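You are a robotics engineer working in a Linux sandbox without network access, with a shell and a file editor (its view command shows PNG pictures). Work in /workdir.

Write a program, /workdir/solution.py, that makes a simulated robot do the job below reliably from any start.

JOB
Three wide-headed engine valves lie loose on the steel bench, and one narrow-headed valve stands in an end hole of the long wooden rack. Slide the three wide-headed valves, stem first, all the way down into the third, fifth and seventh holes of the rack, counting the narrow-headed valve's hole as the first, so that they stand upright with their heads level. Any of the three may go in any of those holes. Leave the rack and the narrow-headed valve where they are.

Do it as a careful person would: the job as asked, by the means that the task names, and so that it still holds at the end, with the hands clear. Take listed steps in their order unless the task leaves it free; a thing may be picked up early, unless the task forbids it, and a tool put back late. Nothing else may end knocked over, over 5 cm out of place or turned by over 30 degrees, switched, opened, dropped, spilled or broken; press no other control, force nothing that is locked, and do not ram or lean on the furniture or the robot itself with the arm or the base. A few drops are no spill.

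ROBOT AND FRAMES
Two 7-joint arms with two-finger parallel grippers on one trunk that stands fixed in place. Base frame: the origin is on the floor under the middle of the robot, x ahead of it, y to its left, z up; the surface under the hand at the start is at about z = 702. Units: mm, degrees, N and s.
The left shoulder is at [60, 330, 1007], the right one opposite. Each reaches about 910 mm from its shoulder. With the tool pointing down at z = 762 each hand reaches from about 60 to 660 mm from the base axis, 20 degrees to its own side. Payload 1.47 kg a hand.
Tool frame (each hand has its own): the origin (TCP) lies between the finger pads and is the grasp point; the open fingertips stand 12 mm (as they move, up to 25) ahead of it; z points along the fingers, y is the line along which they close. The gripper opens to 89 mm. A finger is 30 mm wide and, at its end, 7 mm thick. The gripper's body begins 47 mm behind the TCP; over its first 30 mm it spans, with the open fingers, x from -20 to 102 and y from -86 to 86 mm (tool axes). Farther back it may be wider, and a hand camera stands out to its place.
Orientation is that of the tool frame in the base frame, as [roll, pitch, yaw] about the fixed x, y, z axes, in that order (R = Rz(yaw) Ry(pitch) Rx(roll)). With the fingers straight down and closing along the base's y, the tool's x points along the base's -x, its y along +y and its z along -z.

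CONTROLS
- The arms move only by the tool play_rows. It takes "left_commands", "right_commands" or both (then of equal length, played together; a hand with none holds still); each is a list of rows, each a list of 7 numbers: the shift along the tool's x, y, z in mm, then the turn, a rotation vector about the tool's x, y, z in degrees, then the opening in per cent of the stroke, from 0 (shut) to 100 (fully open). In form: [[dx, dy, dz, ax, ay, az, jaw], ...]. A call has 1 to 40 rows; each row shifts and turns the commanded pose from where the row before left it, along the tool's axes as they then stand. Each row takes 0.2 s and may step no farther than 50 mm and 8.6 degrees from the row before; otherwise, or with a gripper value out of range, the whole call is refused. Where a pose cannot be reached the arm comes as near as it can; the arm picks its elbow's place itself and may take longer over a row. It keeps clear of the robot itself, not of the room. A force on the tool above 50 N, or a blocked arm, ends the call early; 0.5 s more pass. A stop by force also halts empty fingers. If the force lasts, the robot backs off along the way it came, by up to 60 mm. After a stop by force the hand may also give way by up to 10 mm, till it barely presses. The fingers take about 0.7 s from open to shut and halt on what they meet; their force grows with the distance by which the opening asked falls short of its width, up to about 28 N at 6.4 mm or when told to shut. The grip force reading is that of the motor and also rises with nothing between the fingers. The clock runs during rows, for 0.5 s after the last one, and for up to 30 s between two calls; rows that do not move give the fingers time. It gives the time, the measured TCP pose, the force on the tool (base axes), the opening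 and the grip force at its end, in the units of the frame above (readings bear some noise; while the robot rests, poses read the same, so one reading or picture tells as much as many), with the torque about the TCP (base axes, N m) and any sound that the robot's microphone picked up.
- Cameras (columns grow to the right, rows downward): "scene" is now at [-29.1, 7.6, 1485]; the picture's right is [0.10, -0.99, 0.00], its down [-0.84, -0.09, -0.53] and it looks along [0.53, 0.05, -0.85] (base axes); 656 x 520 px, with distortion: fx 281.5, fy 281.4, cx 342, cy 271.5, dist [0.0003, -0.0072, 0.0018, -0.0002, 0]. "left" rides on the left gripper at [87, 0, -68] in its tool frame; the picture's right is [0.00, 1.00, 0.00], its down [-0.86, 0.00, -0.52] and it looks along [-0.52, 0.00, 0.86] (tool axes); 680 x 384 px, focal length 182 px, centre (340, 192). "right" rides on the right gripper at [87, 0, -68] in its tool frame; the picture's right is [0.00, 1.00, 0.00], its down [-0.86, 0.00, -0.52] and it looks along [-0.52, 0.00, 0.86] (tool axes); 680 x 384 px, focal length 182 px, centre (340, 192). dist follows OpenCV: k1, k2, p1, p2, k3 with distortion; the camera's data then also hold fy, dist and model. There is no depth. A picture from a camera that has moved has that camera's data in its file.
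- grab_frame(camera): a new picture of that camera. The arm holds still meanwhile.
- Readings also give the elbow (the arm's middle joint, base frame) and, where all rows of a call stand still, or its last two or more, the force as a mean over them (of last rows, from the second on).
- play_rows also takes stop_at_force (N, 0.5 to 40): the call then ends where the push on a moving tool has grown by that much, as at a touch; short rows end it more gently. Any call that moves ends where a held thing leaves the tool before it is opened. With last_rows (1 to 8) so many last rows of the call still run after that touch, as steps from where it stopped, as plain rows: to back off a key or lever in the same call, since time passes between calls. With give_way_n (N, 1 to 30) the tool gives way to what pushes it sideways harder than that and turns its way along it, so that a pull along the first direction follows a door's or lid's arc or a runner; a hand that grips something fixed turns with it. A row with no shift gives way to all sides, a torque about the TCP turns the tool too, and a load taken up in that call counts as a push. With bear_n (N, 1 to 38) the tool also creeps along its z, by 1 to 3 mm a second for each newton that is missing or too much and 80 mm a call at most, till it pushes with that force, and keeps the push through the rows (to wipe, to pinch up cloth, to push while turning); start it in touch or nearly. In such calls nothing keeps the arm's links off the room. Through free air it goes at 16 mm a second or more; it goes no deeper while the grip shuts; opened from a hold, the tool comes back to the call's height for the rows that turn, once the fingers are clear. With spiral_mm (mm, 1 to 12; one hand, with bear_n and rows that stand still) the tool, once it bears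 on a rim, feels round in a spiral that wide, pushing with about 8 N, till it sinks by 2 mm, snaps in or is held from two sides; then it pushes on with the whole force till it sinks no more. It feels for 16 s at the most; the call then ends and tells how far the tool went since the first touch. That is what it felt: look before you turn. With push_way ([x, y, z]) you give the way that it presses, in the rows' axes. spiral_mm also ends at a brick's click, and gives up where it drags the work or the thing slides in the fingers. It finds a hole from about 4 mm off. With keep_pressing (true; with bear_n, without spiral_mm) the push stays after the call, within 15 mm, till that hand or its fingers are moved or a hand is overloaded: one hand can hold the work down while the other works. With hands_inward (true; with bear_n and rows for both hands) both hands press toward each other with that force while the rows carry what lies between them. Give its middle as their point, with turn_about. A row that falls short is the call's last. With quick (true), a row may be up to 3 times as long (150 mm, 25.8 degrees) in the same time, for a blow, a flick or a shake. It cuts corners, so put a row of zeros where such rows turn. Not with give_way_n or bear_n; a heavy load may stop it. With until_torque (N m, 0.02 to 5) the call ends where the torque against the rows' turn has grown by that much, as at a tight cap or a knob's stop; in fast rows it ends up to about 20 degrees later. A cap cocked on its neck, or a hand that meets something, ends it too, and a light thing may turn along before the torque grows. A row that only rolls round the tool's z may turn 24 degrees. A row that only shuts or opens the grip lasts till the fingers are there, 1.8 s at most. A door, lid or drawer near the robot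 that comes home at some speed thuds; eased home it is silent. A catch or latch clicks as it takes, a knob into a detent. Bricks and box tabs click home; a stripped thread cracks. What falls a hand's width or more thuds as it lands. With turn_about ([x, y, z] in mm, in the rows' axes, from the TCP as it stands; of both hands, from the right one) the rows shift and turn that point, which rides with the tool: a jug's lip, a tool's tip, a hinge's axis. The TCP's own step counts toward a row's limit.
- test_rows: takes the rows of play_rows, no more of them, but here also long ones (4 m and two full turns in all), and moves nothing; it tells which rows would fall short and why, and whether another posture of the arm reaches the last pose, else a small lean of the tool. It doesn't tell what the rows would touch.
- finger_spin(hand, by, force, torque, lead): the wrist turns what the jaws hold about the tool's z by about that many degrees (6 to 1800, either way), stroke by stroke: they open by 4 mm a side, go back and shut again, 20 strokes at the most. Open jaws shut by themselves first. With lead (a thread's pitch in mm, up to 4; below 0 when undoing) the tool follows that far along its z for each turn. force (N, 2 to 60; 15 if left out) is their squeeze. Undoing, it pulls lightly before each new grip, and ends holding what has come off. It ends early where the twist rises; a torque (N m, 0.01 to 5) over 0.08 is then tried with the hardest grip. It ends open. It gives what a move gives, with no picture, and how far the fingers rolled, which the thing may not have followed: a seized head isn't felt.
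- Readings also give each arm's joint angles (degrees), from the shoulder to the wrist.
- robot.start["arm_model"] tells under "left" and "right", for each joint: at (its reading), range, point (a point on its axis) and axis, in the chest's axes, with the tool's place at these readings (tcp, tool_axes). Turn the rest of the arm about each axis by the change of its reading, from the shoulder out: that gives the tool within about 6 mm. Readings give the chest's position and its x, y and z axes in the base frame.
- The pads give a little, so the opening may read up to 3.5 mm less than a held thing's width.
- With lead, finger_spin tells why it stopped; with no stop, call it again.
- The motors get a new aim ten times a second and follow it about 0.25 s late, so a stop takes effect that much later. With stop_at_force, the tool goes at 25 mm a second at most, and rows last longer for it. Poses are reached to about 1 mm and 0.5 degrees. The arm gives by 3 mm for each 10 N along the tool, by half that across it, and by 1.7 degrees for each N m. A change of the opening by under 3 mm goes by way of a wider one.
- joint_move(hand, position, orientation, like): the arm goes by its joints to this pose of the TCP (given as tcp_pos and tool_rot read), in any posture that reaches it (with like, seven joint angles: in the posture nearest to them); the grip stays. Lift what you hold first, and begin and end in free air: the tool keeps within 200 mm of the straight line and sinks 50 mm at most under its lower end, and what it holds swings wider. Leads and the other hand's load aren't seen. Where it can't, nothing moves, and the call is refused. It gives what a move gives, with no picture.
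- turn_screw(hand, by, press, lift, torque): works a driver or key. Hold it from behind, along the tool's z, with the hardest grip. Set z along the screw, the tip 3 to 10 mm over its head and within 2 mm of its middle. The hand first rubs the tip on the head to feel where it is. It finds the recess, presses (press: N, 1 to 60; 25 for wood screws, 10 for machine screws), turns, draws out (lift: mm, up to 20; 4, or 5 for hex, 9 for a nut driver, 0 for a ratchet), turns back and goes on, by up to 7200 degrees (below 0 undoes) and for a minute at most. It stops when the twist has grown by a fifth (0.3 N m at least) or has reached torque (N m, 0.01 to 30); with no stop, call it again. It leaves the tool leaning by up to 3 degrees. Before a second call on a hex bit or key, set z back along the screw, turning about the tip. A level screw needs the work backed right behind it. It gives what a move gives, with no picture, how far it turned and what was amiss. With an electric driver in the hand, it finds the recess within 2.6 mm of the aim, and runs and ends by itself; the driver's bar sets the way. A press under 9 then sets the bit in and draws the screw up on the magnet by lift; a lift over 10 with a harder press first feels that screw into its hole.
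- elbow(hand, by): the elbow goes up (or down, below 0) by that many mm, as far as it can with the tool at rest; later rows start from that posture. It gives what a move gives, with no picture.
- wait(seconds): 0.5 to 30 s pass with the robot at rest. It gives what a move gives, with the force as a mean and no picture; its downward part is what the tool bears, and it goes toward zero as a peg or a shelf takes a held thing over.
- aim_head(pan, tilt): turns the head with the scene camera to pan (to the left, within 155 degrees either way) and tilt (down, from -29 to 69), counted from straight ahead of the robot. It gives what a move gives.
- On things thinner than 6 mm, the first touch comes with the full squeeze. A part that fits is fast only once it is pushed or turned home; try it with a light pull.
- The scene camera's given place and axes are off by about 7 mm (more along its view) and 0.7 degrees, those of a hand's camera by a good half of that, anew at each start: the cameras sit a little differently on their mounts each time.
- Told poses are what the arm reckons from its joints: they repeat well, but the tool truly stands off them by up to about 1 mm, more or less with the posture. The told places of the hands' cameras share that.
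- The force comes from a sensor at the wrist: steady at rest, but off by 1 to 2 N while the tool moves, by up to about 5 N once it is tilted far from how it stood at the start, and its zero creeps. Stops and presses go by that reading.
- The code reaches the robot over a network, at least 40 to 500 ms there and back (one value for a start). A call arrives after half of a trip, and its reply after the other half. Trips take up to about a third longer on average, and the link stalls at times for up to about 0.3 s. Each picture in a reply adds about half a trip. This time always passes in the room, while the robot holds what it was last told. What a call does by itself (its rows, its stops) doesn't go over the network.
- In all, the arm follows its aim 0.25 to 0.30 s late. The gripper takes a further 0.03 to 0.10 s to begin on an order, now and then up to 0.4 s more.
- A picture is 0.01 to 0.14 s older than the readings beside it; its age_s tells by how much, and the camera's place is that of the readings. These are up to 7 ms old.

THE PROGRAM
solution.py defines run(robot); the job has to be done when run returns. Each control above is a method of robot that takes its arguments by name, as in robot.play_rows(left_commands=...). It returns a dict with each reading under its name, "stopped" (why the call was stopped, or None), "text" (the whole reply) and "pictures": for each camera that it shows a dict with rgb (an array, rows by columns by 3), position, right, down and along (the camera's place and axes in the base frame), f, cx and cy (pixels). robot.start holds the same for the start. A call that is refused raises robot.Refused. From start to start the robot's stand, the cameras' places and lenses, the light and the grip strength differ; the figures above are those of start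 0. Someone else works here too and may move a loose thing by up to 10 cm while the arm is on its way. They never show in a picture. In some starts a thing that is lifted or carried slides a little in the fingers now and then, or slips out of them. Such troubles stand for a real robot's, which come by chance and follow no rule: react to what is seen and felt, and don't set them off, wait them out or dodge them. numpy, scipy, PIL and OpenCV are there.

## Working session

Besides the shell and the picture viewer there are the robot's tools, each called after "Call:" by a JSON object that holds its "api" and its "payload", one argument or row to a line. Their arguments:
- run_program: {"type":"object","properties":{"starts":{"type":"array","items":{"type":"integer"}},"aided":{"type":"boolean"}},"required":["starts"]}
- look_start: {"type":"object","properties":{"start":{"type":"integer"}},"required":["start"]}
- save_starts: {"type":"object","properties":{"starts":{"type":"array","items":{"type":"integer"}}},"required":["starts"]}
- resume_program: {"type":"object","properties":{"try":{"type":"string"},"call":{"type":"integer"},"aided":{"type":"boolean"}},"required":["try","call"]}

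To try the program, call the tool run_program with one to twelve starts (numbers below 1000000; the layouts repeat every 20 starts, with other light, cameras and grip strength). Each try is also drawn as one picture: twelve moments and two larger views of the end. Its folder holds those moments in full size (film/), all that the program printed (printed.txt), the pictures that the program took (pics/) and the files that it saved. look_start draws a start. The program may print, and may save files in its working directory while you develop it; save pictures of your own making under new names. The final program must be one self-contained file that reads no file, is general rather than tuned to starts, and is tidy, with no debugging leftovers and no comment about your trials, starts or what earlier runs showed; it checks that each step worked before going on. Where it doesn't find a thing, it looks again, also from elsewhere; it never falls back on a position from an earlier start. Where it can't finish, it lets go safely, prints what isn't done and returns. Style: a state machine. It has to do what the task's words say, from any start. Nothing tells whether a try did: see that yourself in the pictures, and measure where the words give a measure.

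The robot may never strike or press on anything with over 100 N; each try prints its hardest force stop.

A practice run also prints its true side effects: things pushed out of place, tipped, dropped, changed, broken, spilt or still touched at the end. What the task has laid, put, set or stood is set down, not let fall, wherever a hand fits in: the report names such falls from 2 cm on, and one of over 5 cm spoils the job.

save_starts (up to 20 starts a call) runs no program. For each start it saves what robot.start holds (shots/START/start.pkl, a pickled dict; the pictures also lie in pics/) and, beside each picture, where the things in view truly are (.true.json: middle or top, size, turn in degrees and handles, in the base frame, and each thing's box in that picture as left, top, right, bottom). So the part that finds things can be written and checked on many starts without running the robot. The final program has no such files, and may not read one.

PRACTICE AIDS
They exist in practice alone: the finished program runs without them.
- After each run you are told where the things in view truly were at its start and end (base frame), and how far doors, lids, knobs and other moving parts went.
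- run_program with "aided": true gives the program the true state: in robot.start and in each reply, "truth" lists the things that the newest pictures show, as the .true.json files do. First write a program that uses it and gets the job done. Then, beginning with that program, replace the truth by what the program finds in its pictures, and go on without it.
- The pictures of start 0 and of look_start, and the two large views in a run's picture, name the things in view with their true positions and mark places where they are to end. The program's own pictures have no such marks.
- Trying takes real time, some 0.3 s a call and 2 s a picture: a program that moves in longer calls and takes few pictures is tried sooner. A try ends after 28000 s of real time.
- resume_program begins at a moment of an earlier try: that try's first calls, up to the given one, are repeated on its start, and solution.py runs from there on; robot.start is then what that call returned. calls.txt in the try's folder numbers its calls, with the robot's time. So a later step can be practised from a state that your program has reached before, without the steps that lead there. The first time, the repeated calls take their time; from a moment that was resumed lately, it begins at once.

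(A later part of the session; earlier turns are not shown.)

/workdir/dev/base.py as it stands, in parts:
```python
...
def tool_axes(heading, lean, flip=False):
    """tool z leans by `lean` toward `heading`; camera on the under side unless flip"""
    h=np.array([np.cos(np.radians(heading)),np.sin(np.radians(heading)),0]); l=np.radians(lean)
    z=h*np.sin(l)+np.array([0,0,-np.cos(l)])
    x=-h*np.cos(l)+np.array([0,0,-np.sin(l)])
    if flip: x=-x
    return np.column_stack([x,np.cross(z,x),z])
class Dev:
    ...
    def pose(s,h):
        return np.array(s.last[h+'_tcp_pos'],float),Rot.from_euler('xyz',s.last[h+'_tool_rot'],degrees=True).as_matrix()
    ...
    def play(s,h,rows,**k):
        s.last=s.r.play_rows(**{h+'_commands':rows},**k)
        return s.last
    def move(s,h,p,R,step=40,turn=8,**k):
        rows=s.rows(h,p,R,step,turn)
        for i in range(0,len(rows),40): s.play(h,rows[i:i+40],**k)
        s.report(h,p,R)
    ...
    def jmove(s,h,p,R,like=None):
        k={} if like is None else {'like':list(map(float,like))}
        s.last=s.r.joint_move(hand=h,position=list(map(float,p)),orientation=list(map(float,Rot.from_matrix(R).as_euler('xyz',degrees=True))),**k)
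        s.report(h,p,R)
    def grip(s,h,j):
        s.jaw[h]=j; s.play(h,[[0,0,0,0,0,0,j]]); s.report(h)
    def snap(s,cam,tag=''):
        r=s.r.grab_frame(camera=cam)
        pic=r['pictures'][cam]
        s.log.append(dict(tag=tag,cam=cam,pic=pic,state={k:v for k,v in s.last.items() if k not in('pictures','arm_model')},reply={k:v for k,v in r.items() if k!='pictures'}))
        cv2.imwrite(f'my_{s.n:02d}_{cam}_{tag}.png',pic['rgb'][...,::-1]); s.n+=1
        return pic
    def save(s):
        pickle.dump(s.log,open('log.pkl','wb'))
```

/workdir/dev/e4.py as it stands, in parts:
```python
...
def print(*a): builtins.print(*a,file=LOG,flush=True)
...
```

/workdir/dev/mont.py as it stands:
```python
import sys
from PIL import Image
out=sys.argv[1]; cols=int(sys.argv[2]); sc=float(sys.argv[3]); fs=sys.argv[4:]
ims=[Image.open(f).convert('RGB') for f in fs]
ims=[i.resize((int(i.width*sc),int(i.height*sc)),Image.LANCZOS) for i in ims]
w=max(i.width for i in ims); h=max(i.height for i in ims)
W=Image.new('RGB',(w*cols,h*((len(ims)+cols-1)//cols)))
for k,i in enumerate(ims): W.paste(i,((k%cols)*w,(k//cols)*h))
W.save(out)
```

Call:
{"api": "run_program", "payload": {
  "starts": [0,2,4,7],
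  "aided": true
}}

```text
start 0: the program ran to its end; ended at 81 s after 57 calls; force stops 0; side effects: none; picture: runs/006_start0/film.png
truly, at the start (base frame, mm): inlet valve middle [354.0, 67.0, 714.0], turned -64.0 degrees; rack hole 3 top [480.0, 20.0, 710.0], turned 180.0 degrees; inlet valve middle [354.0, -53.0, 714.0], turned -64.0 degrees; rack hole 5 top [480.0, -76.0, 710.0], turned 180.0 degrees; inlet valve middle [354.0, -173.0, 714.0], turned -64.0 degrees; rack hole 7 top [480.0, -172.0, 710.0], turned 180.0 degrees; exhaust valve middle [480.0, 116.0, 775.0], turned 180.0 degrees; cam bearing cap middle [565.0, 193.0, 713.0], turned -178.0 degrees; cam bearing cap middle [568.0, 151.0, 713.0], turned -179.0 degrees; valve stem seal middle [565.0, 246.0, 712.0], turned 180.0 degrees; valve stem seal middle [534.0, 246.0, 712.0], turned 180.0 degrees; valve stem seal middle [596.0, 246.0, 712.0], turned 180.0 degrees; valve stem seal middle [549.0, 270.0, 712.0], turned 180.0 degrees; cam bearing cap middle [563.0, 109.0, 713.0], turned 179.0 degrees; valve stem seal middle [581.0, 270.0, 712.0], turned 180.0 degrees; seal tray middle [565.0, 270.0, 709.0], turned 180.0 degrees
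truly, at the end (base frame, mm): inlet valve middle [354.0, 68.0, 714.0], turned -66.0 degrees; inlet valve middle [359.0, -53.0, 714.0], turned -65.0 degrees; inlet valve middle [401.0, -279.0, 714.0], turned -29.0 degrees; rack hole 7 top [480.0, -172.0, 710.0], turned 180.0 degrees; wooden valve rack middle [480.0, -52.0, 727.0], turned 180.0 degrees; exhaust valve middle [480.0, 116.0, 775.0], turned 180.0 degrees; fourth valve guide middle [793.0, -366.0, 839.0], slid to 0.0 (shut 0.0, open 1.0); third valve guide middle [787.0, -318.0, 839.0], slid to 0.0 (shut 0.0, open 1.0); cream rag middle [752.0, -221.0, 838.0], its own corners [[763.0, -170.0, 820.0], [694.0, -195.0, 843.0], [739.0, -261.0, 815.0], [801.0, -225.0, 834.0]], 53% lying open; fifth valve guide middle [798.0, -415.0, 839.0], slid to 0.0 (shut 0.0, open 1.0); second valve guide middle [782.0, -269.0, 839.0], slid to 0.0 (shut 0.0, open 1.0); cam bearing cap middle [565.0, 25.0, 713.0], turned 180.0 degrees; cylinder head middle [804.0, -385.0, 806.0], turned -174.0 degrees; wire hook middle [560.0, -625.0, 704.0], turned -155.0 degrees; cam bearing cap middle [567.0, 67.0, 713.0], turned 179.0 degrees; grey rag middle [807.0, -594.0, 834.0], its own corners [[867.0, -562.0, 842.0], [758.0, -568.0, 824.0], [753.0, -629.0, 808.0], [872.0, -615.0, 800.0]], 61% lying open
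truly, parts that move: second valve guide slides from 0 (shut) to 1 (open) mm: 0 at the start, 0 to 0 on the way, 0 at the end; fourth valve guide slides from 0 (shut) to 1 (open) mm: 0 at the start, 0 to 0 on the way, 0 at the end; third valve guide slides from 0 (shut) to 1 (open) mm: 0 at the start, 0 to 0 on the way, 0 at the end; fifth valve guide slides from 0 (shut) to 1 (open) mm: 0 at the start, 0 to 0 on the way, 0 at the end

start 2: the program ran to its end; ended at 110 s after 80 calls; force stops 0; side effects: none; picture: runs/006_start2/film.png
truly, at the start (base frame, mm): inlet valve middle [354.0, 117.0, 714.0], turned -64.0 degrees; rack hole 3 top [480.0, 70.0, 710.0], turned 180.0 degrees; inlet valve middle [354.0, -3.0, 714.0], turned -64.0 degrees; rack hole 5 top [480.0, -26.0, 710.0], turned 180.0 degrees; inlet valve middle [354.0, -123.0, 714.0], turned -64.0 degrees; rack hole 7 top [480.0, -122.0, 710.0], turned 180.0 degrees; exhaust valve middle [480.0, 166.0, 775.0], turned 180.0 degrees; fourth valve guide middle [793.0, -316.0, 839.0], slid to 0.0 (shut 0.0, open 1.0); third valve guide middle [787.0, -268.0, 839.0], slid to 0.0 (shut 0.0, open 1.0); fifth valve guide middle [798.0, -365.0, 839.0], slid to 0.0 (shut 0.0, open 1.0); second valve guide middle [782.0, -219.0, 839.0], slid to 0.0 (shut 0.0, open 1.0); cream rag middle [752.0, -171.0, 838.0], its own corners [[763.0, -120.0, 820.0], [694.0, -145.0, 843.0], [739.0, -211.0, 815.0], [801.0, -175.0, 834.0]], 53% lying open; sixth valve guide middle [803.0, -414.0, 839.0], slid to 0.0 (shut 0.0, open 1.0); cylinder head middle [804.0, -335.0, 806.0], turned -174.0 degrees; seventh valve guide middle [808.0, -462.0, 839.0], slid to 0.0 (shut 0.0, open 1.0); cam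 bearing cap middle [563.0, 159.0, 713.0], turned 179.0 degrees
truly, at the end (base frame, mm): inlet valve middle [356.0, 118.0, 714.0], turned -67.0 degrees; rack hole 3 top [480.0, 70.0, 710.0], turned 180.0 degrees; inlet valve middle [356.0, -1.0, 714.0], turned -67.0 degrees; rack hole 5 top [480.0, -26.0, 710.0], turned 180.0 degrees; inlet valve middle [355.0, -122.0, 714.0], turned -66.0 degrees; wooden valve rack middle [480.0, -2.0, 727.0], turned 180.0 degrees; exhaust valve middle [480.0, 166.0, 775.0], turned 180.0 degrees; fifth valve guide middle [798.0, -365.0, 839.0], slid to 0.0 (shut 0.0, open 1.0); fourth valve guide middle [793.0, -316.0, 839.0], slid to 0.0 (shut 0.0, open 1.0); wire hook middle [560.0, -575.0, 704.0], turned -155.0 degrees; third valve guide middle [787.0, -268.0, 839.0], slid to 0.0 (shut 0.0, open 1.0); cam bearing cap middle [565.0, 75.0, 713.0], turned 180.0 degrees; second valve guide middle [782.0, -219.0, 839.0], slid to 0.0 (shut 0.0, open 1.0); cylinder head middle [804.0, -335.0, 806.0], turned -174.0 degrees; cream rag middle [752.0, -171.0, 838.0], its own corners [[763.0, -120.0, 820.0], [694.0, -145.0, 843.0], [739.0, -211.0, 815.0], [801.0, -175.0, 834.0]], 53% lying open; cam bearing cap middle [567.0, 117.0, 713.0], turned 179.0 degrees
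truly, parts that move: fourth valve guide slides from 0 (shut) to 1 (open) mm: 0 at the start, 0 to 0 on the way, 0 at the end; third valve guide slides from 0 (shut) to 1 (open) mm: 0 at the start, 0 to 0 on the way, 0 at the end; fifth valve guide slides from 0 (shut) to 1 (open) mm: 0 at the start, 0 to 0 on the way, 0 at the end; second valve guide slides from 0 (shut) to 1 (open) mm: 0 at the start, 0 to 0 on the way, 0 at the end; sixth valve guide slides from 0 (shut) to 1 (open) mm: 0 at the start, 0 to 0 on the way, 0 at the end; seventh valve guide slides from 0 (shut) to 1 (open) mm: 0 at the start, 0 to 0 on the way, 0 at the end

start 4: the program ran to its end; ended at 91 s after 65 calls; force stops 0; side effects: none; picture: runs/006_start4/film.png
truly, at the start (base frame, mm): inlet valve middle [404.0, 167.0, 714.0], turned -64.0 degrees; rack hole 3 top [530.0, 120.0, 710.0], turned 180.0 degrees; inlet valve middle [404.0, 47.0, 714.0], turned -64.0 degrees; rack hole 5 top [530.0, 24.0, 710.0], turned 180.0 degrees; inlet valve middle [404.0, -73.0, 714.0], turned -64.0 degrees; rack hole 7 top [530.0, -72.0, 710.0], turned 180.0 degrees; exhaust valve middle [530.0, 216.0, 775.0], turned 180.0 degrees; cream rag middle [802.0, -121.0, 838.0], its own corners [[813.0, -70.0, 820.0], [744.0, -95.0, 843.0], [789.0, -161.0, 815.0], [851.0, -125.0, 834.0]], 53% lying open; second valve guide middle [832.0, -169.0, 839.0], slid to 0.0 (shut 0.0, open 1.0); third valve guide middle [837.0, -218.0, 839.0], slid to 0.0 (shut 0.0, open 1.0); fourth valve guide middle [843.0, -266.0, 839.0], slid to 0.0 (shut 0.0, open 1.0); valve stem seal middle [584.0, 346.0, 712.0], turned 180.0 degrees; cam bearing cap middle [616.0, 293.0, 713.0], turned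 -178.0 degrees; cam bearing cap middle [618.0, 251.0, 713.0], turned -179.0 degrees; fifth valve guide middle [848.0, -315.0, 839.0], slid to 0.0 (shut 0.0, open 1.0); cam bearing cap middle [613.0, 209.0, 713.0], turned 179.0 degrees
truly, at the end (base frame, mm): inlet valve middle [478.0, 310.0, 714.0], turned -79.0 degrees; inlet valve middle [411.0, 46.0, 714.0], turned -64.0 degrees; inlet valve middle [404.0, -73.0, 714.0], turned -66.0 degrees; wooden valve rack middle [531.0, 48.0, 727.0], turned 180.0 degrees; exhaust valve middle [531.0, 216.0, 775.0], turned 180.0 degrees; wire hook middle [610.0, -525.0, 704.0], turned -155.0 degrees; cam bearing cap middle [615.0, 125.0, 713.0], turned 180.0 degrees; cam bearing cap middle [617.0, 167.0, 713.0], turned 179.0 degrees; sixth valve guide middle [853.0, -364.0, 839.0], slid to 0.0 (shut 0.0, open 1.0); fifth valve guide middle [848.0, -315.0, 839.0], slid to 0.0 (shut 0.0, open 1.0); fourth valve guide middle [843.0, -266.0, 839.0], slid to 0.0 (shut 0.0, open 1.0); cam bearing cap middle [613.0, 209.0, 713.0], turned 179.0 degrees; third valve guide middle [837.0, -218.0, 839.0], slid to 0.0 (shut 0.0, open 1.0); grey rag middle [857.0, -494.0, 834.0], its own corners [[917.0, -462.0, 842.0], [808.0, -468.0, 824.0], [803.0, -529.0, 808.0], [922.0, -515.0, 800.0]], 61% lying open; cylinder head middle [854.0, -285.0, 806.0], turned -174.0 degrees; second valve guide middle [832.0, -169.0, 839.0], slid to 0.0 (shut 0.0, open 1.0)
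truly, parts that move: second valve guide slides from 0 (shut) to 1 (open) mm: 0 at the start, 0 to 0 on the way, 0 at the end; third valve guide slides from 0 (shut) to 1 (open) mm: 0 at the start, 0 to 0 on the way, 0 at the end; fourth valve guide slides from 0 (shut) to 1 (open) mm: 0 at the start, 0 to 0 on the way, 0 at the end; fifth valve guide slides from 0 (shut) to 1 (open) mm: 0 at the start, 0 to 0 on the way, 0 at the end; sixth valve guide slides from 0 (shut) to 1 (open) mm: 0 at the start, 0 to 0 on the way, 0 at the end; seventh valve guide slides from 0 (shut) to 1 (open) mm: 0 at the start, 0 to 0 on the way, 0 at the end

start 7: the program ran to its end; ended at 89 s after 60 calls; force stops 0; side effects: none; picture: runs/006_start7/film.png
truly, at the start (base frame, mm): inlet valve middle [404.0, 167.0, 714.0], turned -64.0 degrees; rack hole 3 top [530.0, 120.0, 710.0], turned 180.0 degrees; inlet valve middle [404.0, 47.0, 714.0], turned -64.0 degrees; rack hole 5 top [530.0, 24.0, 710.0], turned 180.0 degrees; inlet valve middle [404.0, -73.0, 714.0], turned -64.0 degrees; rack hole 7 top [530.0, -72.0, 710.0], turned 180.0 degrees; exhaust valve middle [530.0, 216.0, 775.0], turned 180.0 degrees; cam bearing cap middle [613.0, 209.0, 713.0], turned 179.0 degrees; cam bearing cap middle [618.0, 251.0, 713.0], turned -179.0 degrees; cam bearing cap middle [617.0, 167.0, 713.0], turned 179.0 degrees; cam bearing cap middle [616.0, 293.0, 713.0], turned -178.0 degrees; wooden valve rack middle [530.0, 48.0, 727.0], turned 180.0 degrees; cream rag middle [802.0, -121.0, 838.0], its own corners [[813.0, -70.0, 820.0], [744.0, -95.0, 843.0], [789.0, -161.0, 815.0], [851.0, -125.0, 834.0]], 53% lying open; cam bearing cap middle [615.0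, 125.0, 713.0], turned 180.0 degrees; valve stem seal middle [584.0, 346.0, 712.0], turned 180.0 degrees; third valve guide middle [837.0, -218.0, 839.0], slid to 0.0 (shut 0.0, open 1.0)
truly, at the end (base frame, mm): inlet valve middle [467.0, 272.0, 714.0], turned 134.0 degrees; inlet valve middle [407.0, 48.0, 714.0], turned -67.0 degrees; inlet valve middle [366.0, -129.0, 714.0], turned -82.0 degrees; wooden valve rack middle [530.0, 48.0, 727.0], turned 180.0 degrees; exhaust valve middle [530.0, 216.0, 775.0], turned 180.0 degrees; wire hook middle [610.0, -525.0, 704.0], turned -155.0 degrees; cam bearing cap middle [615.0, 125.0, 713.0], turned 180.0 degrees; cam bearing cap middle [617.0, 167.0, 713.0], turned 179.0 degrees; sixth valve guide middle [853.0, -364.0, 839.0], slid to 0.0 (shut 0.0, open 1.0); fifth valve guide middle [848.0, -315.0, 839.0], slid to 0.0 (shut 0.0, open 1.0); fourth valve guide middle [843.0, -266.0, 839.0], slid to 0.0 (shut 0.0, open 1.0); third valve guide middle [837.0, -218.0, 839.0], slid to 0.0 (shut 0.0, open 1.0); cam bearing cap middle [613.0, 209.0, 713.0], turned 179.0 degrees; grey rag middle [857.0, -494.0, 834.0], its own corners [[917.0, -462.0, 842.0], [808.0, -468.0, 824.0], [803.0, -529.0, 808.0], [922.0, -515.0, 800.0]], 61% lying open; cream rag middle [802.0, -121.0, 838.0], its own corners [[813.0, -70.0, 820.0], [744.0, -95.0, 843.0], [789.0, -161.0, 815.0], [851.0, -125.0, 834.0]], 53% lying open; cylinder head middle [854.0, -285.0, 806.0], turned -174.0 degrees
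truly, parts that move: third valve guide slides from 0 (shut) to 1 (open) mm: 0 at the start, 0 to 0 on the way, 0 at the end; sixth valve guide slides from 0 (shut) to 1 (open) mm: 0 at the start, 0 to 0 on the way, 0 at the end; fifth valve guide slides from 0 (shut) to 1 (open) mm: 0 at the start, 0 to 0 on the way, 0 at the end; seventh valve guide slides from 0 (shut) to 1 (open) mm: 0 at the start, 0 to 0 on the way, 0 at the end; fourth valve guide slides from 0 (shut) to 1 (open) mm: 0 at the start, 0 to 0 on the way, 0 at the end
```

```bash
cd /workdir/runs; cat > /workdir/dev/slips.py <<'EOF'
import sys,re,numpy as np
for f in sys.argv[1:]:
    print('==',f); prev=np.zeros(3); pt=0
    for l in open(f):
        m=re.search(r'dxyz \[([^]]*)\]',l)
        if not m: print(l.strip()); prev=np.zeros(3); pt=0; continue
        v=np.array(m.group(1).split(),float); t=re.search(r'tilt (\d+) (\d+)',l); dt=int(t.group(1))-int(t.group(2))
        if np.linalg.norm(v-prev)>2.5 or abs(dt-pt)>2 or 'stopped' in l and 'low' not in l: print(re.sub(r'J \[[^]]*\]','',l).rstrip().replace('.0','')[:150])
        prev=v; pt=dt
EOF
python3 /workdir/dev/slips.py 006_start*/log.txt; grep -h -E "upright|carry" 006_start0/log.txt | sed 's/.*J/J/'
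```

```text
== 006_start0/log.txt
valve [354.  67. 714.]
valve [354. -53. 714.]
  lift20 t=1.1 dxyz [ 2.8 -0.2 14.6] c [357, -53, 719] tilt 88 83 open 7.6 0.7  None
  lift40 t=2.3 dxyz [ 1.9 -0.2 40.6] c [359, -53, 714] tilt 83 83 open 0 22.2  stopped in row 1 (left hand): the held thing left the tool; the command
LOST
valve [ 354. -173.  714.]
  roll t=7.2 dxyz [ 36.1 -96.2 121.7] c [401, -279, 714] tilt 83 40 open 0 22.2  stopped in row 8 (left hand): the held thing left the tool; the comma
LOST
== 006_start2/log.txt
valve [354. 117. 714.]
valve [354.  -3. 714.]
valve [ 354. -123.  714.]
== 006_start4/log.txt
valve [404. 167. 714.]
  unroll t=19.3 dxyz [-114.1  119.5   92.6] c [404, 47, 714] tilt 83 121 open 0 21.1  stopped in row 8 (right hand): the held thing left the tool; the
LOST
valve [404.  47. 714.]
  lift20 t=1.3 dxyz [ 5.1  0.2 20.9] c [411, 47, 714] tilt 83 83 open 0 22.6  None
LOST
valve [404. -73. 714.]
== 006_start7/log.txt
valve [404. 167. 714.]
  roll t=7.6 dxyz [   1.5 -144.4   90. ] c [404, 47, 714] tilt 83 43 open 0 22.3  stopped in row 8 (right hand): the held thing left the tool; the com
LOST
valve [404.  47. 714.]
valve [404. -73. 714.]
  roll t=7.4 dxyz [ 42.2 -14.4  78.6] c [406, -87, 732] tilt 77 39 open 0.7 2.6  None
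LOST
J [60.4, 21.7, 15.9, 133.0, -101.2, 79.6, -27.2] None
J [53.3, 23.7, 10.4, 126.5, -110.5, 71.2, -30.3] None
```

```bash
cd /workdir/dev; cat > e5.py <<'EOF'
import builtins
LOG=open('log.txt','w')
def print(*a): builtins.print(*a,file=LOG,flush=True)
def valves(r): return [t for t in r['truth'] if t['name']=='inlet valve']
ALPHA=86; DH=36
def stem_dir(psi,tilt):
    p,t=np.radians(psi),np.radians(tilt)
    return np.array([np.sin(t)*np.cos(p),np.sin(t)*np.sin(p),-np.cos(t)])
def hold_axes(psi,tilt):
    z=stem_dir(psi,tilt-ALPHA); x=-stem_dir(psi,tilt-ALPHA+90)
    return np.column_stack([x,np.cross(z,x),z])
def path_rows(d,h,poses):
    p0,R0=d.pose(h); out=[]
    for p,R in poses:
        out.append([*map(float,R0.T@(p-p0)),*map(float,Rot.from_matrix(R0.T@R).as_rotvec(degrees=True)),d.jaw[h]]); p0,R0=p,R
    return out
def run(robot):
    np.set_printoptions(precision=1,suppress=True)
    d=Dev(robot); d.report=lambda *a,**k:None
    st={}
    def inhand(h,tag):
        p,R=d.pose(h); vs=valves(d.last)
        if not vs: print(tag,'not seen'); return False
        v=min(vs,key=lambda t:np.linalg.norm(t['centre']-p))
        c=R.T@(v['centre']-p)
        if tag=='grip': st['c']=c; st['t']=d.last['clock']
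        tilt=np.degrees(np.arccos(np.clip(-(R@st['s'])[2],-1,1)))
        print(f"  {tag} t={d.last['clock']-st['t']:.1f} dxyz",c-st['c'],'c',v['centre'],'tilt',v['tilt'],round(tilt),'open',d.last[h+'_opening'],d.last[h+'_finger_force'],'J',d.last[h+'_joint angles'],d.last['stopped'])
        return d.last[h+'_opening']>4 and np.linalg.norm(c-st['c'])<45
    try:
        th=robot.start['truth']
        cs=sorted([t['centre'] for t in th if t['name']=='inlet valve'],key=lambda c:-c[1])
        holes=[np.array([t['top'] for t in th if t['name']==f'rack hole {i}'][0]) for i in (3,5,7)]
        Rg=hold_axes(0,83); s=stem_dir(0,83); st['s']=Rg.T@s; h='left'
        d.move('right',[400,-420,1000],tool_axes(0,0))
        for c,hole in zip(cs,holes):
            c=np.array(c); d.jaw[h]=40
            d.jmove(h,[c[0]+60,c[1],930],Rg,like=[50,10,10,120,0,60,-140]); d.snap(h,'high')
            d.move(h,[c[0]+10,c[1],800],Rg); d.snap(h,'pre')
            vs=[t for t in valves(d.log[-1]['reply']) if t['tilt']>45]
            c=np.array(min(vs,key=lambda t:np.linalg.norm(t['centre']-c))['centre'])
            print('valve',c)
            g=c+s*(DH-65.5); p=g.copy(); p[2]=702+1.5+25.8
            gt=Rg.T@(g-p)
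            d.move(h,p+[0,0,15],Rg)
            d.move(h,p,Rg,step=5,stop_at_force=4); d.snap(h,'at')
            d.grip(h,0); d.snap(h,'grip'); inhand(h,'grip')
            d.move(h,p+[0,0,15],Rg)
            ok=inhand(h,'lift')
            end=165; spot=np.array([hole[0]-110,hole[1]])
            poses=[]
            for u in np.linspace(0,1,29)[1:]:
                psi=end*min(1,u/0.85); tilt=83*(1-np.clip((u-0.35)/0.65,0,1))
                R=hold_axes(psi,tilt); w=np.clip((u-.2)/.8,0,1)
                gp=np.r_[g[:2]+(spot-g[:2])*w,721+95*np.cos(np.radians(tilt))]
                poses.append((gp-R@gt,R))
            if ok:
                rows=path_rows(d,h,poses); print(robot.test_rows(left_commands=rows)['text'])
                d.play(h,rows); ok=inhand(h,'turn'); d.snap(h,'turned')
            Ri=hold_axes(end,0); tip=gt+95*st['s']
            for tag,t in [('up',np.r_[spot,772]),('above',hole+[0,0,62]),('near',hole+[0,0,48]),('in',hole+[0,0,-3])]:
                if not ok: break
                if tag=='in': d.move(h,t-Ri@tip,Ri,step=4,stop_at_force=4)
                else: d.move(h,t-Ri@tip,Ri,step=25)
                ok=inhand(h,tag); d.snap(h,tag)
            d.grip(h,35)
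            q,R=d.pose(h)
            if ok:
                inhand(h,'open'); d.snap(h,'open')
                q=q-R[:,2]*55; d.move(h,q,R); d.snap(h,'out'); print('out',[(t['centre'],t['tilt']) for t in valves(d.last)])
            else: print('LOST')
            d.move(h,[q[0],q[1],930],R)
        d.jmove(h,[c[0]+100,0,930],Rg,like=[50,10,10,120,0,60,-140]); d.snap(h,'end'); print('end',[(t['centre'],t['tilt']) for t in valves(d.last)])
    finally:
        d.save()
EOF
cat base.py e5.py > ../solution.py
```

```text
(no output)
```

Call:
{"api": "run_program", "payload": {
  "starts": [0,4,7],
  "aided": true
}}

```text
start 0: the program ran to its end; ended at 90 s after 70 calls; force stops 0; side effects: none; picture: runs/007_start0/film.png
truly, at the start (base frame, mm): inlet valve middle [354.0, 67.0, 714.0], turned -64.0 degrees; rack hole 3 top [480.0, 20.0, 710.0], turned 180.0 degrees; inlet valve middle [354.0, -53.0, 714.0], turned -64.0 degrees; rack hole 5 top [480.0, -76.0, 710.0], turned 180.0 degrees; inlet valve middle [354.0, -173.0, 714.0], turned -64.0 degrees; rack hole 7 top [480.0, -172.0, 710.0], turned 180.0 degrees; exhaust valve middle [480.0, 116.0, 775.0], turned 180.0 degrees; cam bearing cap middle [565.0, 193.0, 713.0], turned -178.0 degrees; cam bearing cap middle [568.0, 151.0, 713.0], turned -179.0 degrees; valve stem seal middle [565.0, 246.0, 712.0], turned 180.0 degrees; valve stem seal middle [534.0, 246.0, 712.0], turned 180.0 degrees; valve stem seal middle [596.0, 246.0, 712.0], turned 180.0 degrees; valve stem seal middle [549.0, 270.0, 712.0], turned 180.0 degrees; cam bearing cap middle [563.0, 109.0, 713.0], turned 179.0 degrees; valve stem seal middle [581.0, 270.0, 712.0], turned 180.0 degrees; seal tray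 middle [565.0, 270.0, 709.0], turned 180.0 degrees
truly, at the end (base frame, mm): inlet valve middle [480.0, 20.0, 775.0], turned 147.0 degrees; rack hole 3 top [480.0, 20.0, 710.0], turned 180.0 degrees; inlet valve middle [338.0, -47.0, 714.0], turned -35.0 degrees; rack hole 5 top [480.0, -76.0, 710.0], turned 180.0 degrees; inlet valve middle [480.0, -172.0, 775.0], turned 151.0 degrees; rack hole 7 top [480.0, -172.0, 710.0], turned 180.0 degrees; exhaust valve middle [480.0, 116.0, 775.0], turned 180.0 degrees; wooden valve rack middle [480.0, -52.0, 727.0], turned 180.0 degrees; cam bearing cap middle [565.0, 25.0, 713.0], turned 180.0 degrees; cam bearing cap middle [567.0, 67.0, 713.0], turned 179.0 degrees; cam bearing cap middle [563.0, 109.0, 713.0], turned 179.0 degrees; cam bearing cap middle [568.0, 151.0, 713.0], turned -179.0 degrees; cam bearing cap middle [565.0, 193.0, 713.0], turned -178.0 degrees; spring retainer middle [670.0, 92.0, 710.0], turned 180.0 degrees; spring retainer middle [668.0, 137.0, 710.0], turned 180.0 degrees; valve stem seal middle [534.0, 246.0, 712.0], turned 180.0 degrees
truly, parts that move: second valve guide slides from 0 (shut) to 1 (open) mm: 0 at the start, 0 to 0 on the way, 0 at the end; third valve guide slides from 0 (shut) to 1 (open) mm: 0 at the start, 0 to 0 on the way, 0 at the end; fourth valve guide slides from 0 (shut) to 1 (open) mm: 0 at the start, 0 to 0 on the way, 0 at the end; fifth valve guide slides from 0 (shut) to 1 (open) mm: 0 at the start, 0 to 0 on the way, 0 at the end

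start 4: the program ran to its end; ended at 106 s after 81 calls; force stops 0; side effects: none; picture: runs/007_start4/film.png
truly, at the start (base frame, mm): inlet valve middle [404.0, 167.0, 714.0], turned -64.0 degrees; rack hole 3 top [530.0, 120.0, 710.0], turned 180.0 degrees; inlet valve middle [404.0, 47.0, 714.0], turned -64.0 degrees; rack hole 5 top [530.0, 24.0, 710.0], turned 180.0 degrees; inlet valve middle [404.0, -73.0, 714.0], turned -64.0 degrees; rack hole 7 top [530.0, -72.0, 710.0], turned 180.0 degrees; exhaust valve middle [530.0, 216.0, 775.0], turned 180.0 degrees; cream rag middle [802.0, -121.0, 838.0], its own corners [[813.0, -70.0, 820.0], [744.0, -95.0, 843.0], [789.0, -161.0, 815.0], [851.0, -125.0, 834.0]], 53% lying open; second valve guide middle [832.0, -169.0, 839.0], slid to 0.0 (shut 0.0, open 1.0); third valve guide middle [837.0, -218.0, 839.0], slid to 0.0 (shut 0.0, open 1.0); fourth valve guide middle [843.0, -266.0, 839.0], slid to 0.0 (shut 0.0, open 1.0); valve stem seal middle [584.0, 346.0, 712.0], turned 180.0 degrees; cam bearing cap middle [616.0, 293.0, 713.0], turned -178.0 degrees; cam bearing cap middle [618.0, 251.0, 713.0], turned -179.0 degrees; fifth valve guide middle [848.0, -315.0, 839.0], slid to 0.0 (shut 0.0, open 1.0); cam bearing cap middle [613.0, 209.0, 713.0], turned 179.0 degrees
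truly, at the end (base frame, mm): inlet valve middle [533.0, 118.0, 776.0], turned 145.0 degrees; rack hole 3 top [530.0, 120.0, 710.0], turned 180.0 degrees; inlet valve middle [312.0, 250.0, 714.0], turned -14.0 degrees; rack hole 5 top [530.0, 24.0, 710.0], turned 180.0 degrees; inlet valve middle [530.0, -72.0, 775.0], turned 147.0 degrees; rack hole 7 top [530.0, -72.0, 710.0], turned 180.0 degrees; wooden valve rack middle [530.0, 48.0, 727.0], turned 180.0 degrees; exhaust valve middle [530.0, 216.0, 775.0], turned 180.0 degrees; cam bearing cap middle [615.0, 125.0, 713.0], turned 180.0 degrees; cam bearing cap middle [617.0, 167.0, 713.0], turned 179.0 degrees; cam bearing cap middle [613.0, 209.0, 713.0], turned 179.0 degrees; cream rag middle [802.0, -121.0, 838.0], its own corners [[813.0, -70.0, 820.0], [744.0, -95.0, 843.0], [789.0, -161.0, 815.0], [851.0, -125.0, 834.0]], 53% lying open; cam bearing cap middle [618.0, 251.0, 713.0], turned -179.0 degrees; spring retainer middle [720.0, 192.0, 710.0], turned 180.0 degrees; cam bearing cap middle [616.0, 293.0, 713.0], turned -178.0 degrees; wire hook middle [610.0, -525.0, 704.0], turned -155.0 degrees
truly, parts that move: second valve guide slides from 0 (shut) to 1 (open) mm: 0 at the start, 0 to 0 on the way, 0 at the end; third valve guide slides from 0 (shut) to 1 (open) mm: 0 at the start, 0 to 0 on the way, 0 at the end; fourth valve guide slides from 0 (shut) to 1 (open) mm: 0 at the start, 0 to 0 on the way, 0 at the end; fifth valve guide slides from 0 (shut) to 1 (open) mm: 0 at the start, 0 to 0 on the way, 0 at the end

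start 7: the program ran to its end; ended at 91 s after 70 calls; force stops 0; side effects: none; picture: runs/007_start7/film.png
truly, at the start (base frame, mm): inlet valve middle [404.0, 167.0, 714.0], turned -64.0 degrees; rack hole 3 top [530.0, 120.0, 710.0], turned 180.0 degrees; inlet valve middle [404.0, 47.0, 714.0], turned -64.0 degrees; rack hole 5 top [530.0, 24.0, 710.0], turned 180.0 degrees; inlet valve middle [404.0, -73.0, 714.0], turned -64.0 degrees; rack hole 7 top [530.0, -72.0, 710.0], turned 180.0 degrees; exhaust valve middle [530.0, 216.0, 775.0], turned 180.0 degrees; cam bearing cap middle [613.0, 209.0, 713.0], turned 179.0 degrees; cam bearing cap middle [618.0, 251.0, 713.0], turned -179.0 degrees; cam bearing cap middle [617.0, 167.0, 713.0], turned 179.0 degrees; cam bearing cap middle [616.0, 293.0, 713.0], turned -178.0 degrees; wooden valve rack middle [530.0, 48.0, 727.0], turned 180.0 degrees; cream rag middle [802.0, -121.0, 838.0], its own corners [[813.0, -70.0, 820.0], [744.0, -95.0, 843.0], [789.0, -161.0, 815.0], [851.0, -125.0, 834.0]], 53% lying open; cam bearing cap middle [615.0, 125.0, 713.0], turned 180.0 degrees; valve stem seal middle [584.0, 346.0, 712.0], turned 180.0 degrees; third valve guide middle [837.0, -218.0, 839.0], slid to 0.0 (shut 0.0, open 1.0)
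truly, at the end (base frame, mm): inlet valve middle [761.0, 32.0, 714.0], turned 125.0 degrees; rack hole 3 top [525.0, 119.0, 710.0], turned 178.0 degrees; inlet valve middle [390.0, 84.0, 714.0], turned 17.0 degrees; rack hole 5 top [522.0, 23.0, 710.0], turned 178.0 degrees; inlet valve middle [479.0, -41.0, 750.0], turned -38.0 degrees; rack hole 7 top [519.0, -73.0, 710.0], turned 178.0 degrees; wooden valve rack middle [523.0, 47.0, 727.0], turned 178.0 degrees; exhaust valve middle [528.0, 215.0, 775.0], turned 178.0 degrees; cam bearing cap middle [615.0, 125.0, 713.0], turned 180.0 degrees; cam bearing cap middle [617.0, 167.0, 713.0], turned 179.0 degrees; cam bearing cap middle [613.0, 209.0, 713.0], turned 179.0 degrees; cream rag middle [802.0, -121.0, 838.0], its own corners [[813.0, -70.0, 820.0], [744.0, -95.0, 843.0], [789.0, -161.0, 815.0], [851.0, -125.0, 834.0]], 53% lying open; cam bearing cap middle [618.0, 251.0, 713.0], turned -179.0 degrees; spring retainer middle [720.0, 192.0, 710.0], turned 180.0 degrees; cam bearing cap middle [616.0, 293.0, 713.0], turned -178.0 degrees; wire hook middle [610.0, -525.0, 704.0], turned -155.0 degrees
truly, parts that move: third valve guide slides from 0 (shut) to 1 (open) mm: 0 at the start, 0 to 0 on the way, 0 at the end; second valve guide slides from 0 (shut) to 1 (open) mm: 0 at the start, 0 to 0 on the way, 0 at the end
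```

```bash
cd /workdir/runs; python3 /workdir/dev/slips.py 007_start*/log.txt | grep -v "every row" | cut -c1-170; grep -h -E "^  (grip|turn|in) " 007_start0/log.txt | sed 's/.*J/J/' | cut -c1-70; cd 007_start0; python3 /workdir/dev/mont.py /tmp/a.png 2 1 my_0[0-7]*.png
```

```text
== 007_start0/log.txt
valve [354.  67. 714.]
  in t=17.7 dxyz [0.7 0.4 0.6] c [480, 20, 776] tilt 0 0 open 7.2 27.8  stopped in row 13 (left hand): the force on the tool changed by as much as was
out [([480.0, 20.0, 775.0], 0), ([354.0, -53.0, 714.0], 83), ([354.0, -173.0, 714.0], 83)]
valve [354. -53. 714.]
  turn t=6.1 dxyz [ -8.9 -10.6  29.9] c [351, -33, 714] tilt 83 68 open 0 21  stopped in row 15 (left hand): the held thing left the tool; the command
LOST
valve [ 354. -173.  714.]
  in t=16.9 dxyz [0.8 0.8 1. ] c [481, -173, 776] tilt 0 0 open 7.6 28.1  stopped in row 13 (left hand): the force on the tool changed by as much as w
out [([480.0, 20.0, 775.0], 0), ([338.0, -47.0, 714.0], 83), ([480.0, -172.0, 775.0], 0)]
end [([480.0, 20.0, 775.0], 0), ([338.0, -47.0, 714.0], 83), ([480.0, -172.0, 775.0], 0)]
== 007_start4/log.txt
valve [404. 167. 714.]
  in t=18.7 dxyz [-1.8 -0.4  0.6] c [530, 119, 775] tilt 0 0 open 7.2 27.5  stopped in row 13 (left hand): the force on the tool changed by as much as
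  open t=20 dxyz [-0.6 -0.2  4. ] c [533, 118, 776] tilt 2 0 open 31.2 0.1  None
out [([533.0, 118.0, 776.0], 2), ([404.0, 47.0, 714.0], 83), ([404.0, -73.0, 714.0], 83)]
valve [404.  47. 714.]
  turn t=9.2 dxyz [-5.2  0.8  4.1] c [423, 22, 782] tilt 1 0 open 7.2 28.2  None
  in t=15.4 dxyz [-6.1 -0.3  4.5] c [533, 22, 817] tilt 1 0 open 7.2 27.8  stopped in row 3 (left hand): the force on the tool changed by as much as w
  open t=17 dxyz [-5.  -8.9  2.2] c [533, 31, 818] tilt 4 0 open 31.2 0.1  None
out [([533.0, 118.0, 776.0], 2), ([479.0, 50.0, 821.0], 3), ([404.0, -73.0, 714.0], 83)]
valve [404. -73. 714.]
  in t=17.2 dxyz [-0.4  0.   0.6] c [530, -72, 775] tilt 0 0 open 7.2 27.6  stopped in row 13 (left hand): the force on the tool changed by as much as
out [([533.0, 118.0, 776.0], 2), ([312.0, 250.0, 714.0], 83), ([530.0, -72.0, 775.0], 0)]
end [([533.0, 118.0, 776.0], 2), ([312.0, 250.0, 714.0], 83), ([530.0, -72.0, 775.0], 0)]
== 007_start7/log.txt
valve [404. 167. 714.]
  turn t=10.4 dxyz [-5.1  1.   5.5] c [424, 118, 782] tilt 2 1 open 7.1 27.8  None
  in t=16.8 dxyz [-4.4  1.1  6.5] c [536, 118, 818] tilt 1 1 open 7.1 27.4  stopped in row 3 (left hand): the force on the tool changed by as much as 
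  open t=18.2 dxyz [-11.1  -0.3 -15.8] c [513, 124, 813] tilt 20 1 open 31.3 0  None
out [([478.0, 133.0, 803.0], 42), ([404.0, 47.0, 714.0], 83), ([404.0, -73.0, 714.0], 83)]
valve [404.  47. 714.]
  turn t=7.1 dxyz [-41.1 -11.   27.5] c [390, 84, 714] tilt 83 56 open 0 20.8  stopped in row 18 (left hand): the held thing left the tool; the comman
LOST
valve [404. -73. 714.]
  turn t=8.8 dxyz [1.  0.2 4.5] c [424, -73, 788] tilt 1 0 open 7.1 27.5  None
  in t=15.4 dxyz [ 1.3 -0.5  4.1] c [535, -72, 817] tilt 0 0 open 7.1 28  stopped in row 4 (left hand): the force on the tool changed by as much as wa
  open t=16.9 dxyz [ -6.    3.9 -19.2] c [511, -70, 811] tilt 16 0 open 31.3 0.1  None
out [([761.0, 32.0, 714.0], 83), ([390.0, 84.0, 714.0], 83), ([480.0, -59.0, 797.0], 42)]
end [([761.0, 32.0, 714.0], 83), ([390.0, 84.0, 714.0], 83), ([479.0, -41.0, 750.0], 119)]
J [40.3, 14.4, 3.8, 147.1, 2.5, 20.6, -138.3] None
J [-10.2, 67.7, 57.5, 160.8, -172.2, 125.0, 133.7] None
J [-10.8, 52.7, 51.4, 148.5, -168.3, 101.6, 143.8] stopped in row 13 (
J [44.9, 25.8, 9.3, 127.8, -2.9, 28.5, -124.2] None
J [-17.6, 42.6, 62.3, 133.6, -64.4, 24.8, 4.3] stopped in row 15 (left
J [54.0, 39.8, 8.3, 102.5, -4.1, 39.7, -116.3] None
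J [42.9, 47.8, 38.9, 122.8, -129.3, 98.3, 150.6] None
J [36.5, 50.6, 32.0, 114.1, -139.2, 87.1, 148.9] stopped in row 13 (le
```

View /tmp/a.png

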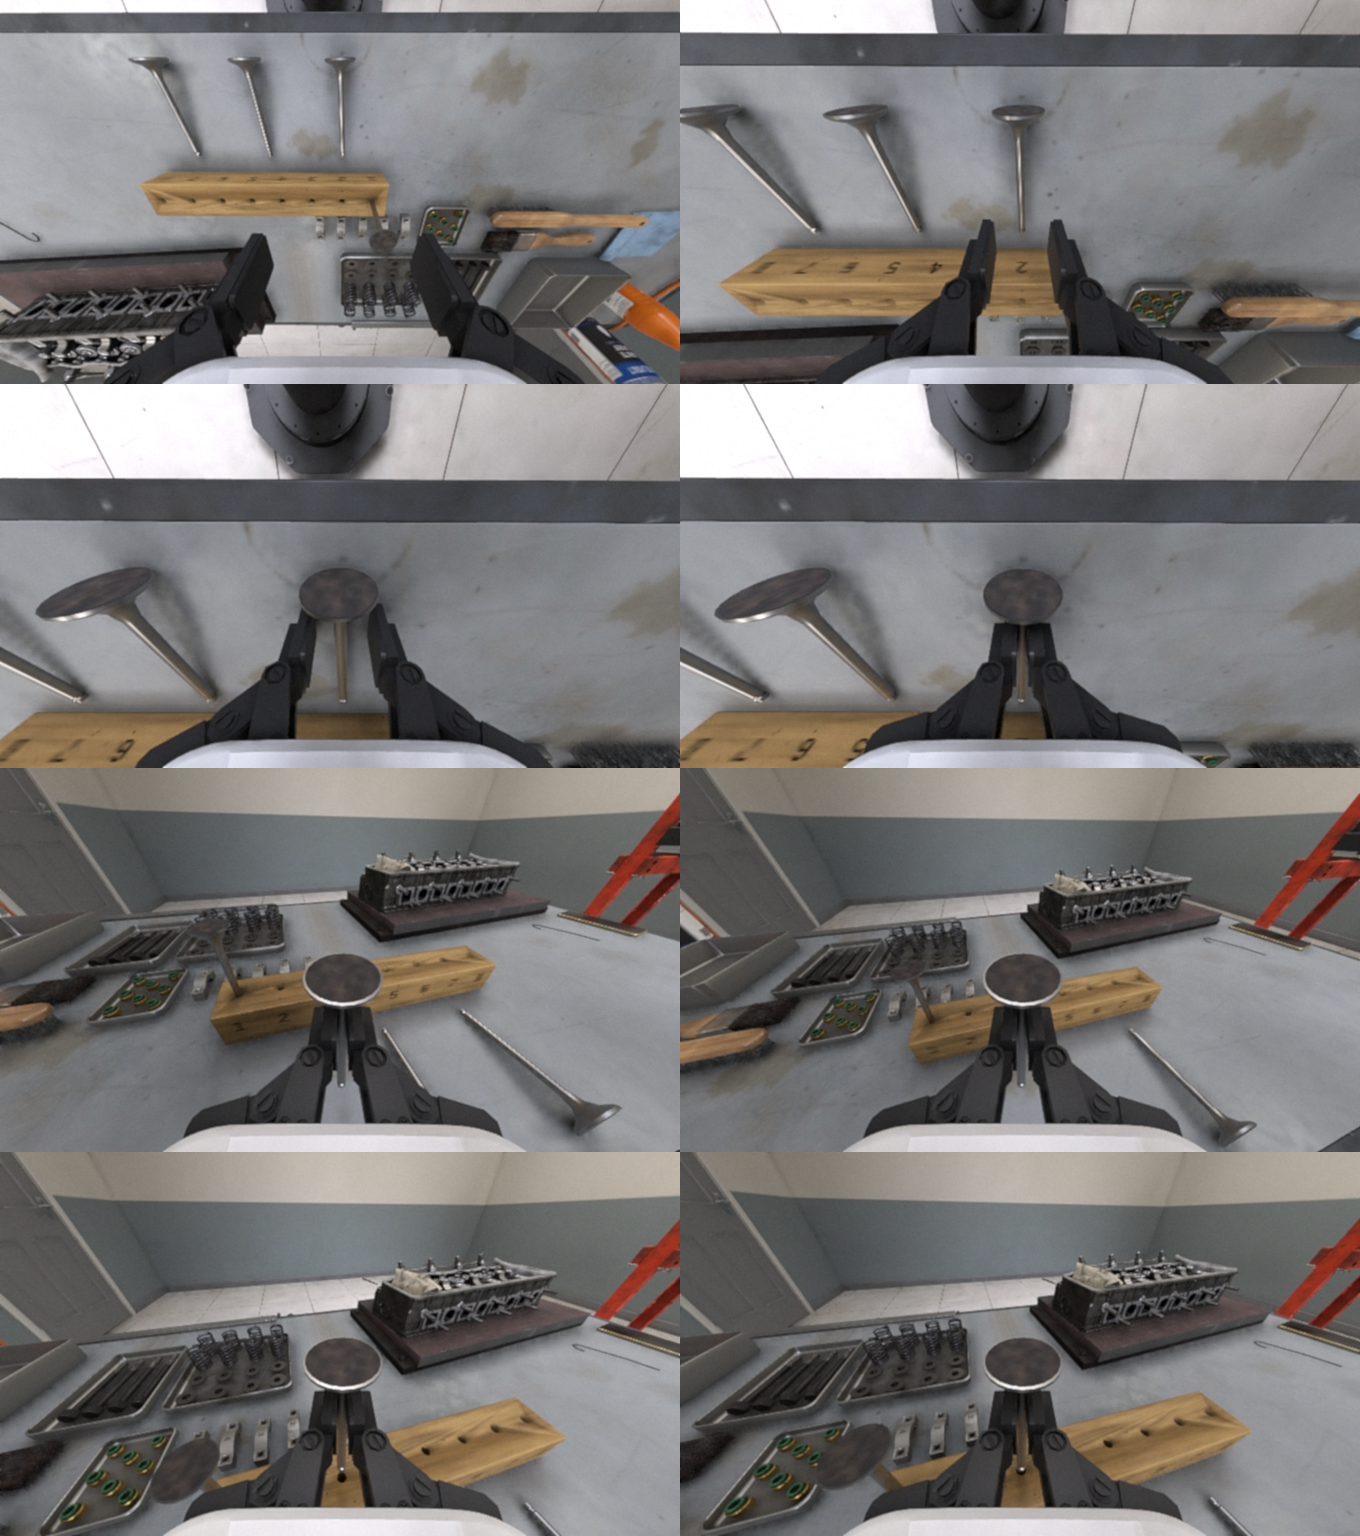

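```bash
cd /workdir
cd runs; python3 - <<'EOF'
import glob,cv2,numpy as np
rows=[]
for s in (0,4,7):
    r=[]
    for tag in ('grip','turned','above','near'):
        f=sorted(glob.glob(f'007_start{s}/my_*_{tag}.png'))[0]
        im=cv2.imread(f)[170:365,295:385]
        r.append(cv2.resize(im,None,fx=3,fy=3,interpolation=cv2.INTER_CUBIC))
    rows.append(np.hstack(r))
cv2.imwrite('/tmp/a.png',np.vstack(rows[:2]))
EOF
```

```text
(no output)
```

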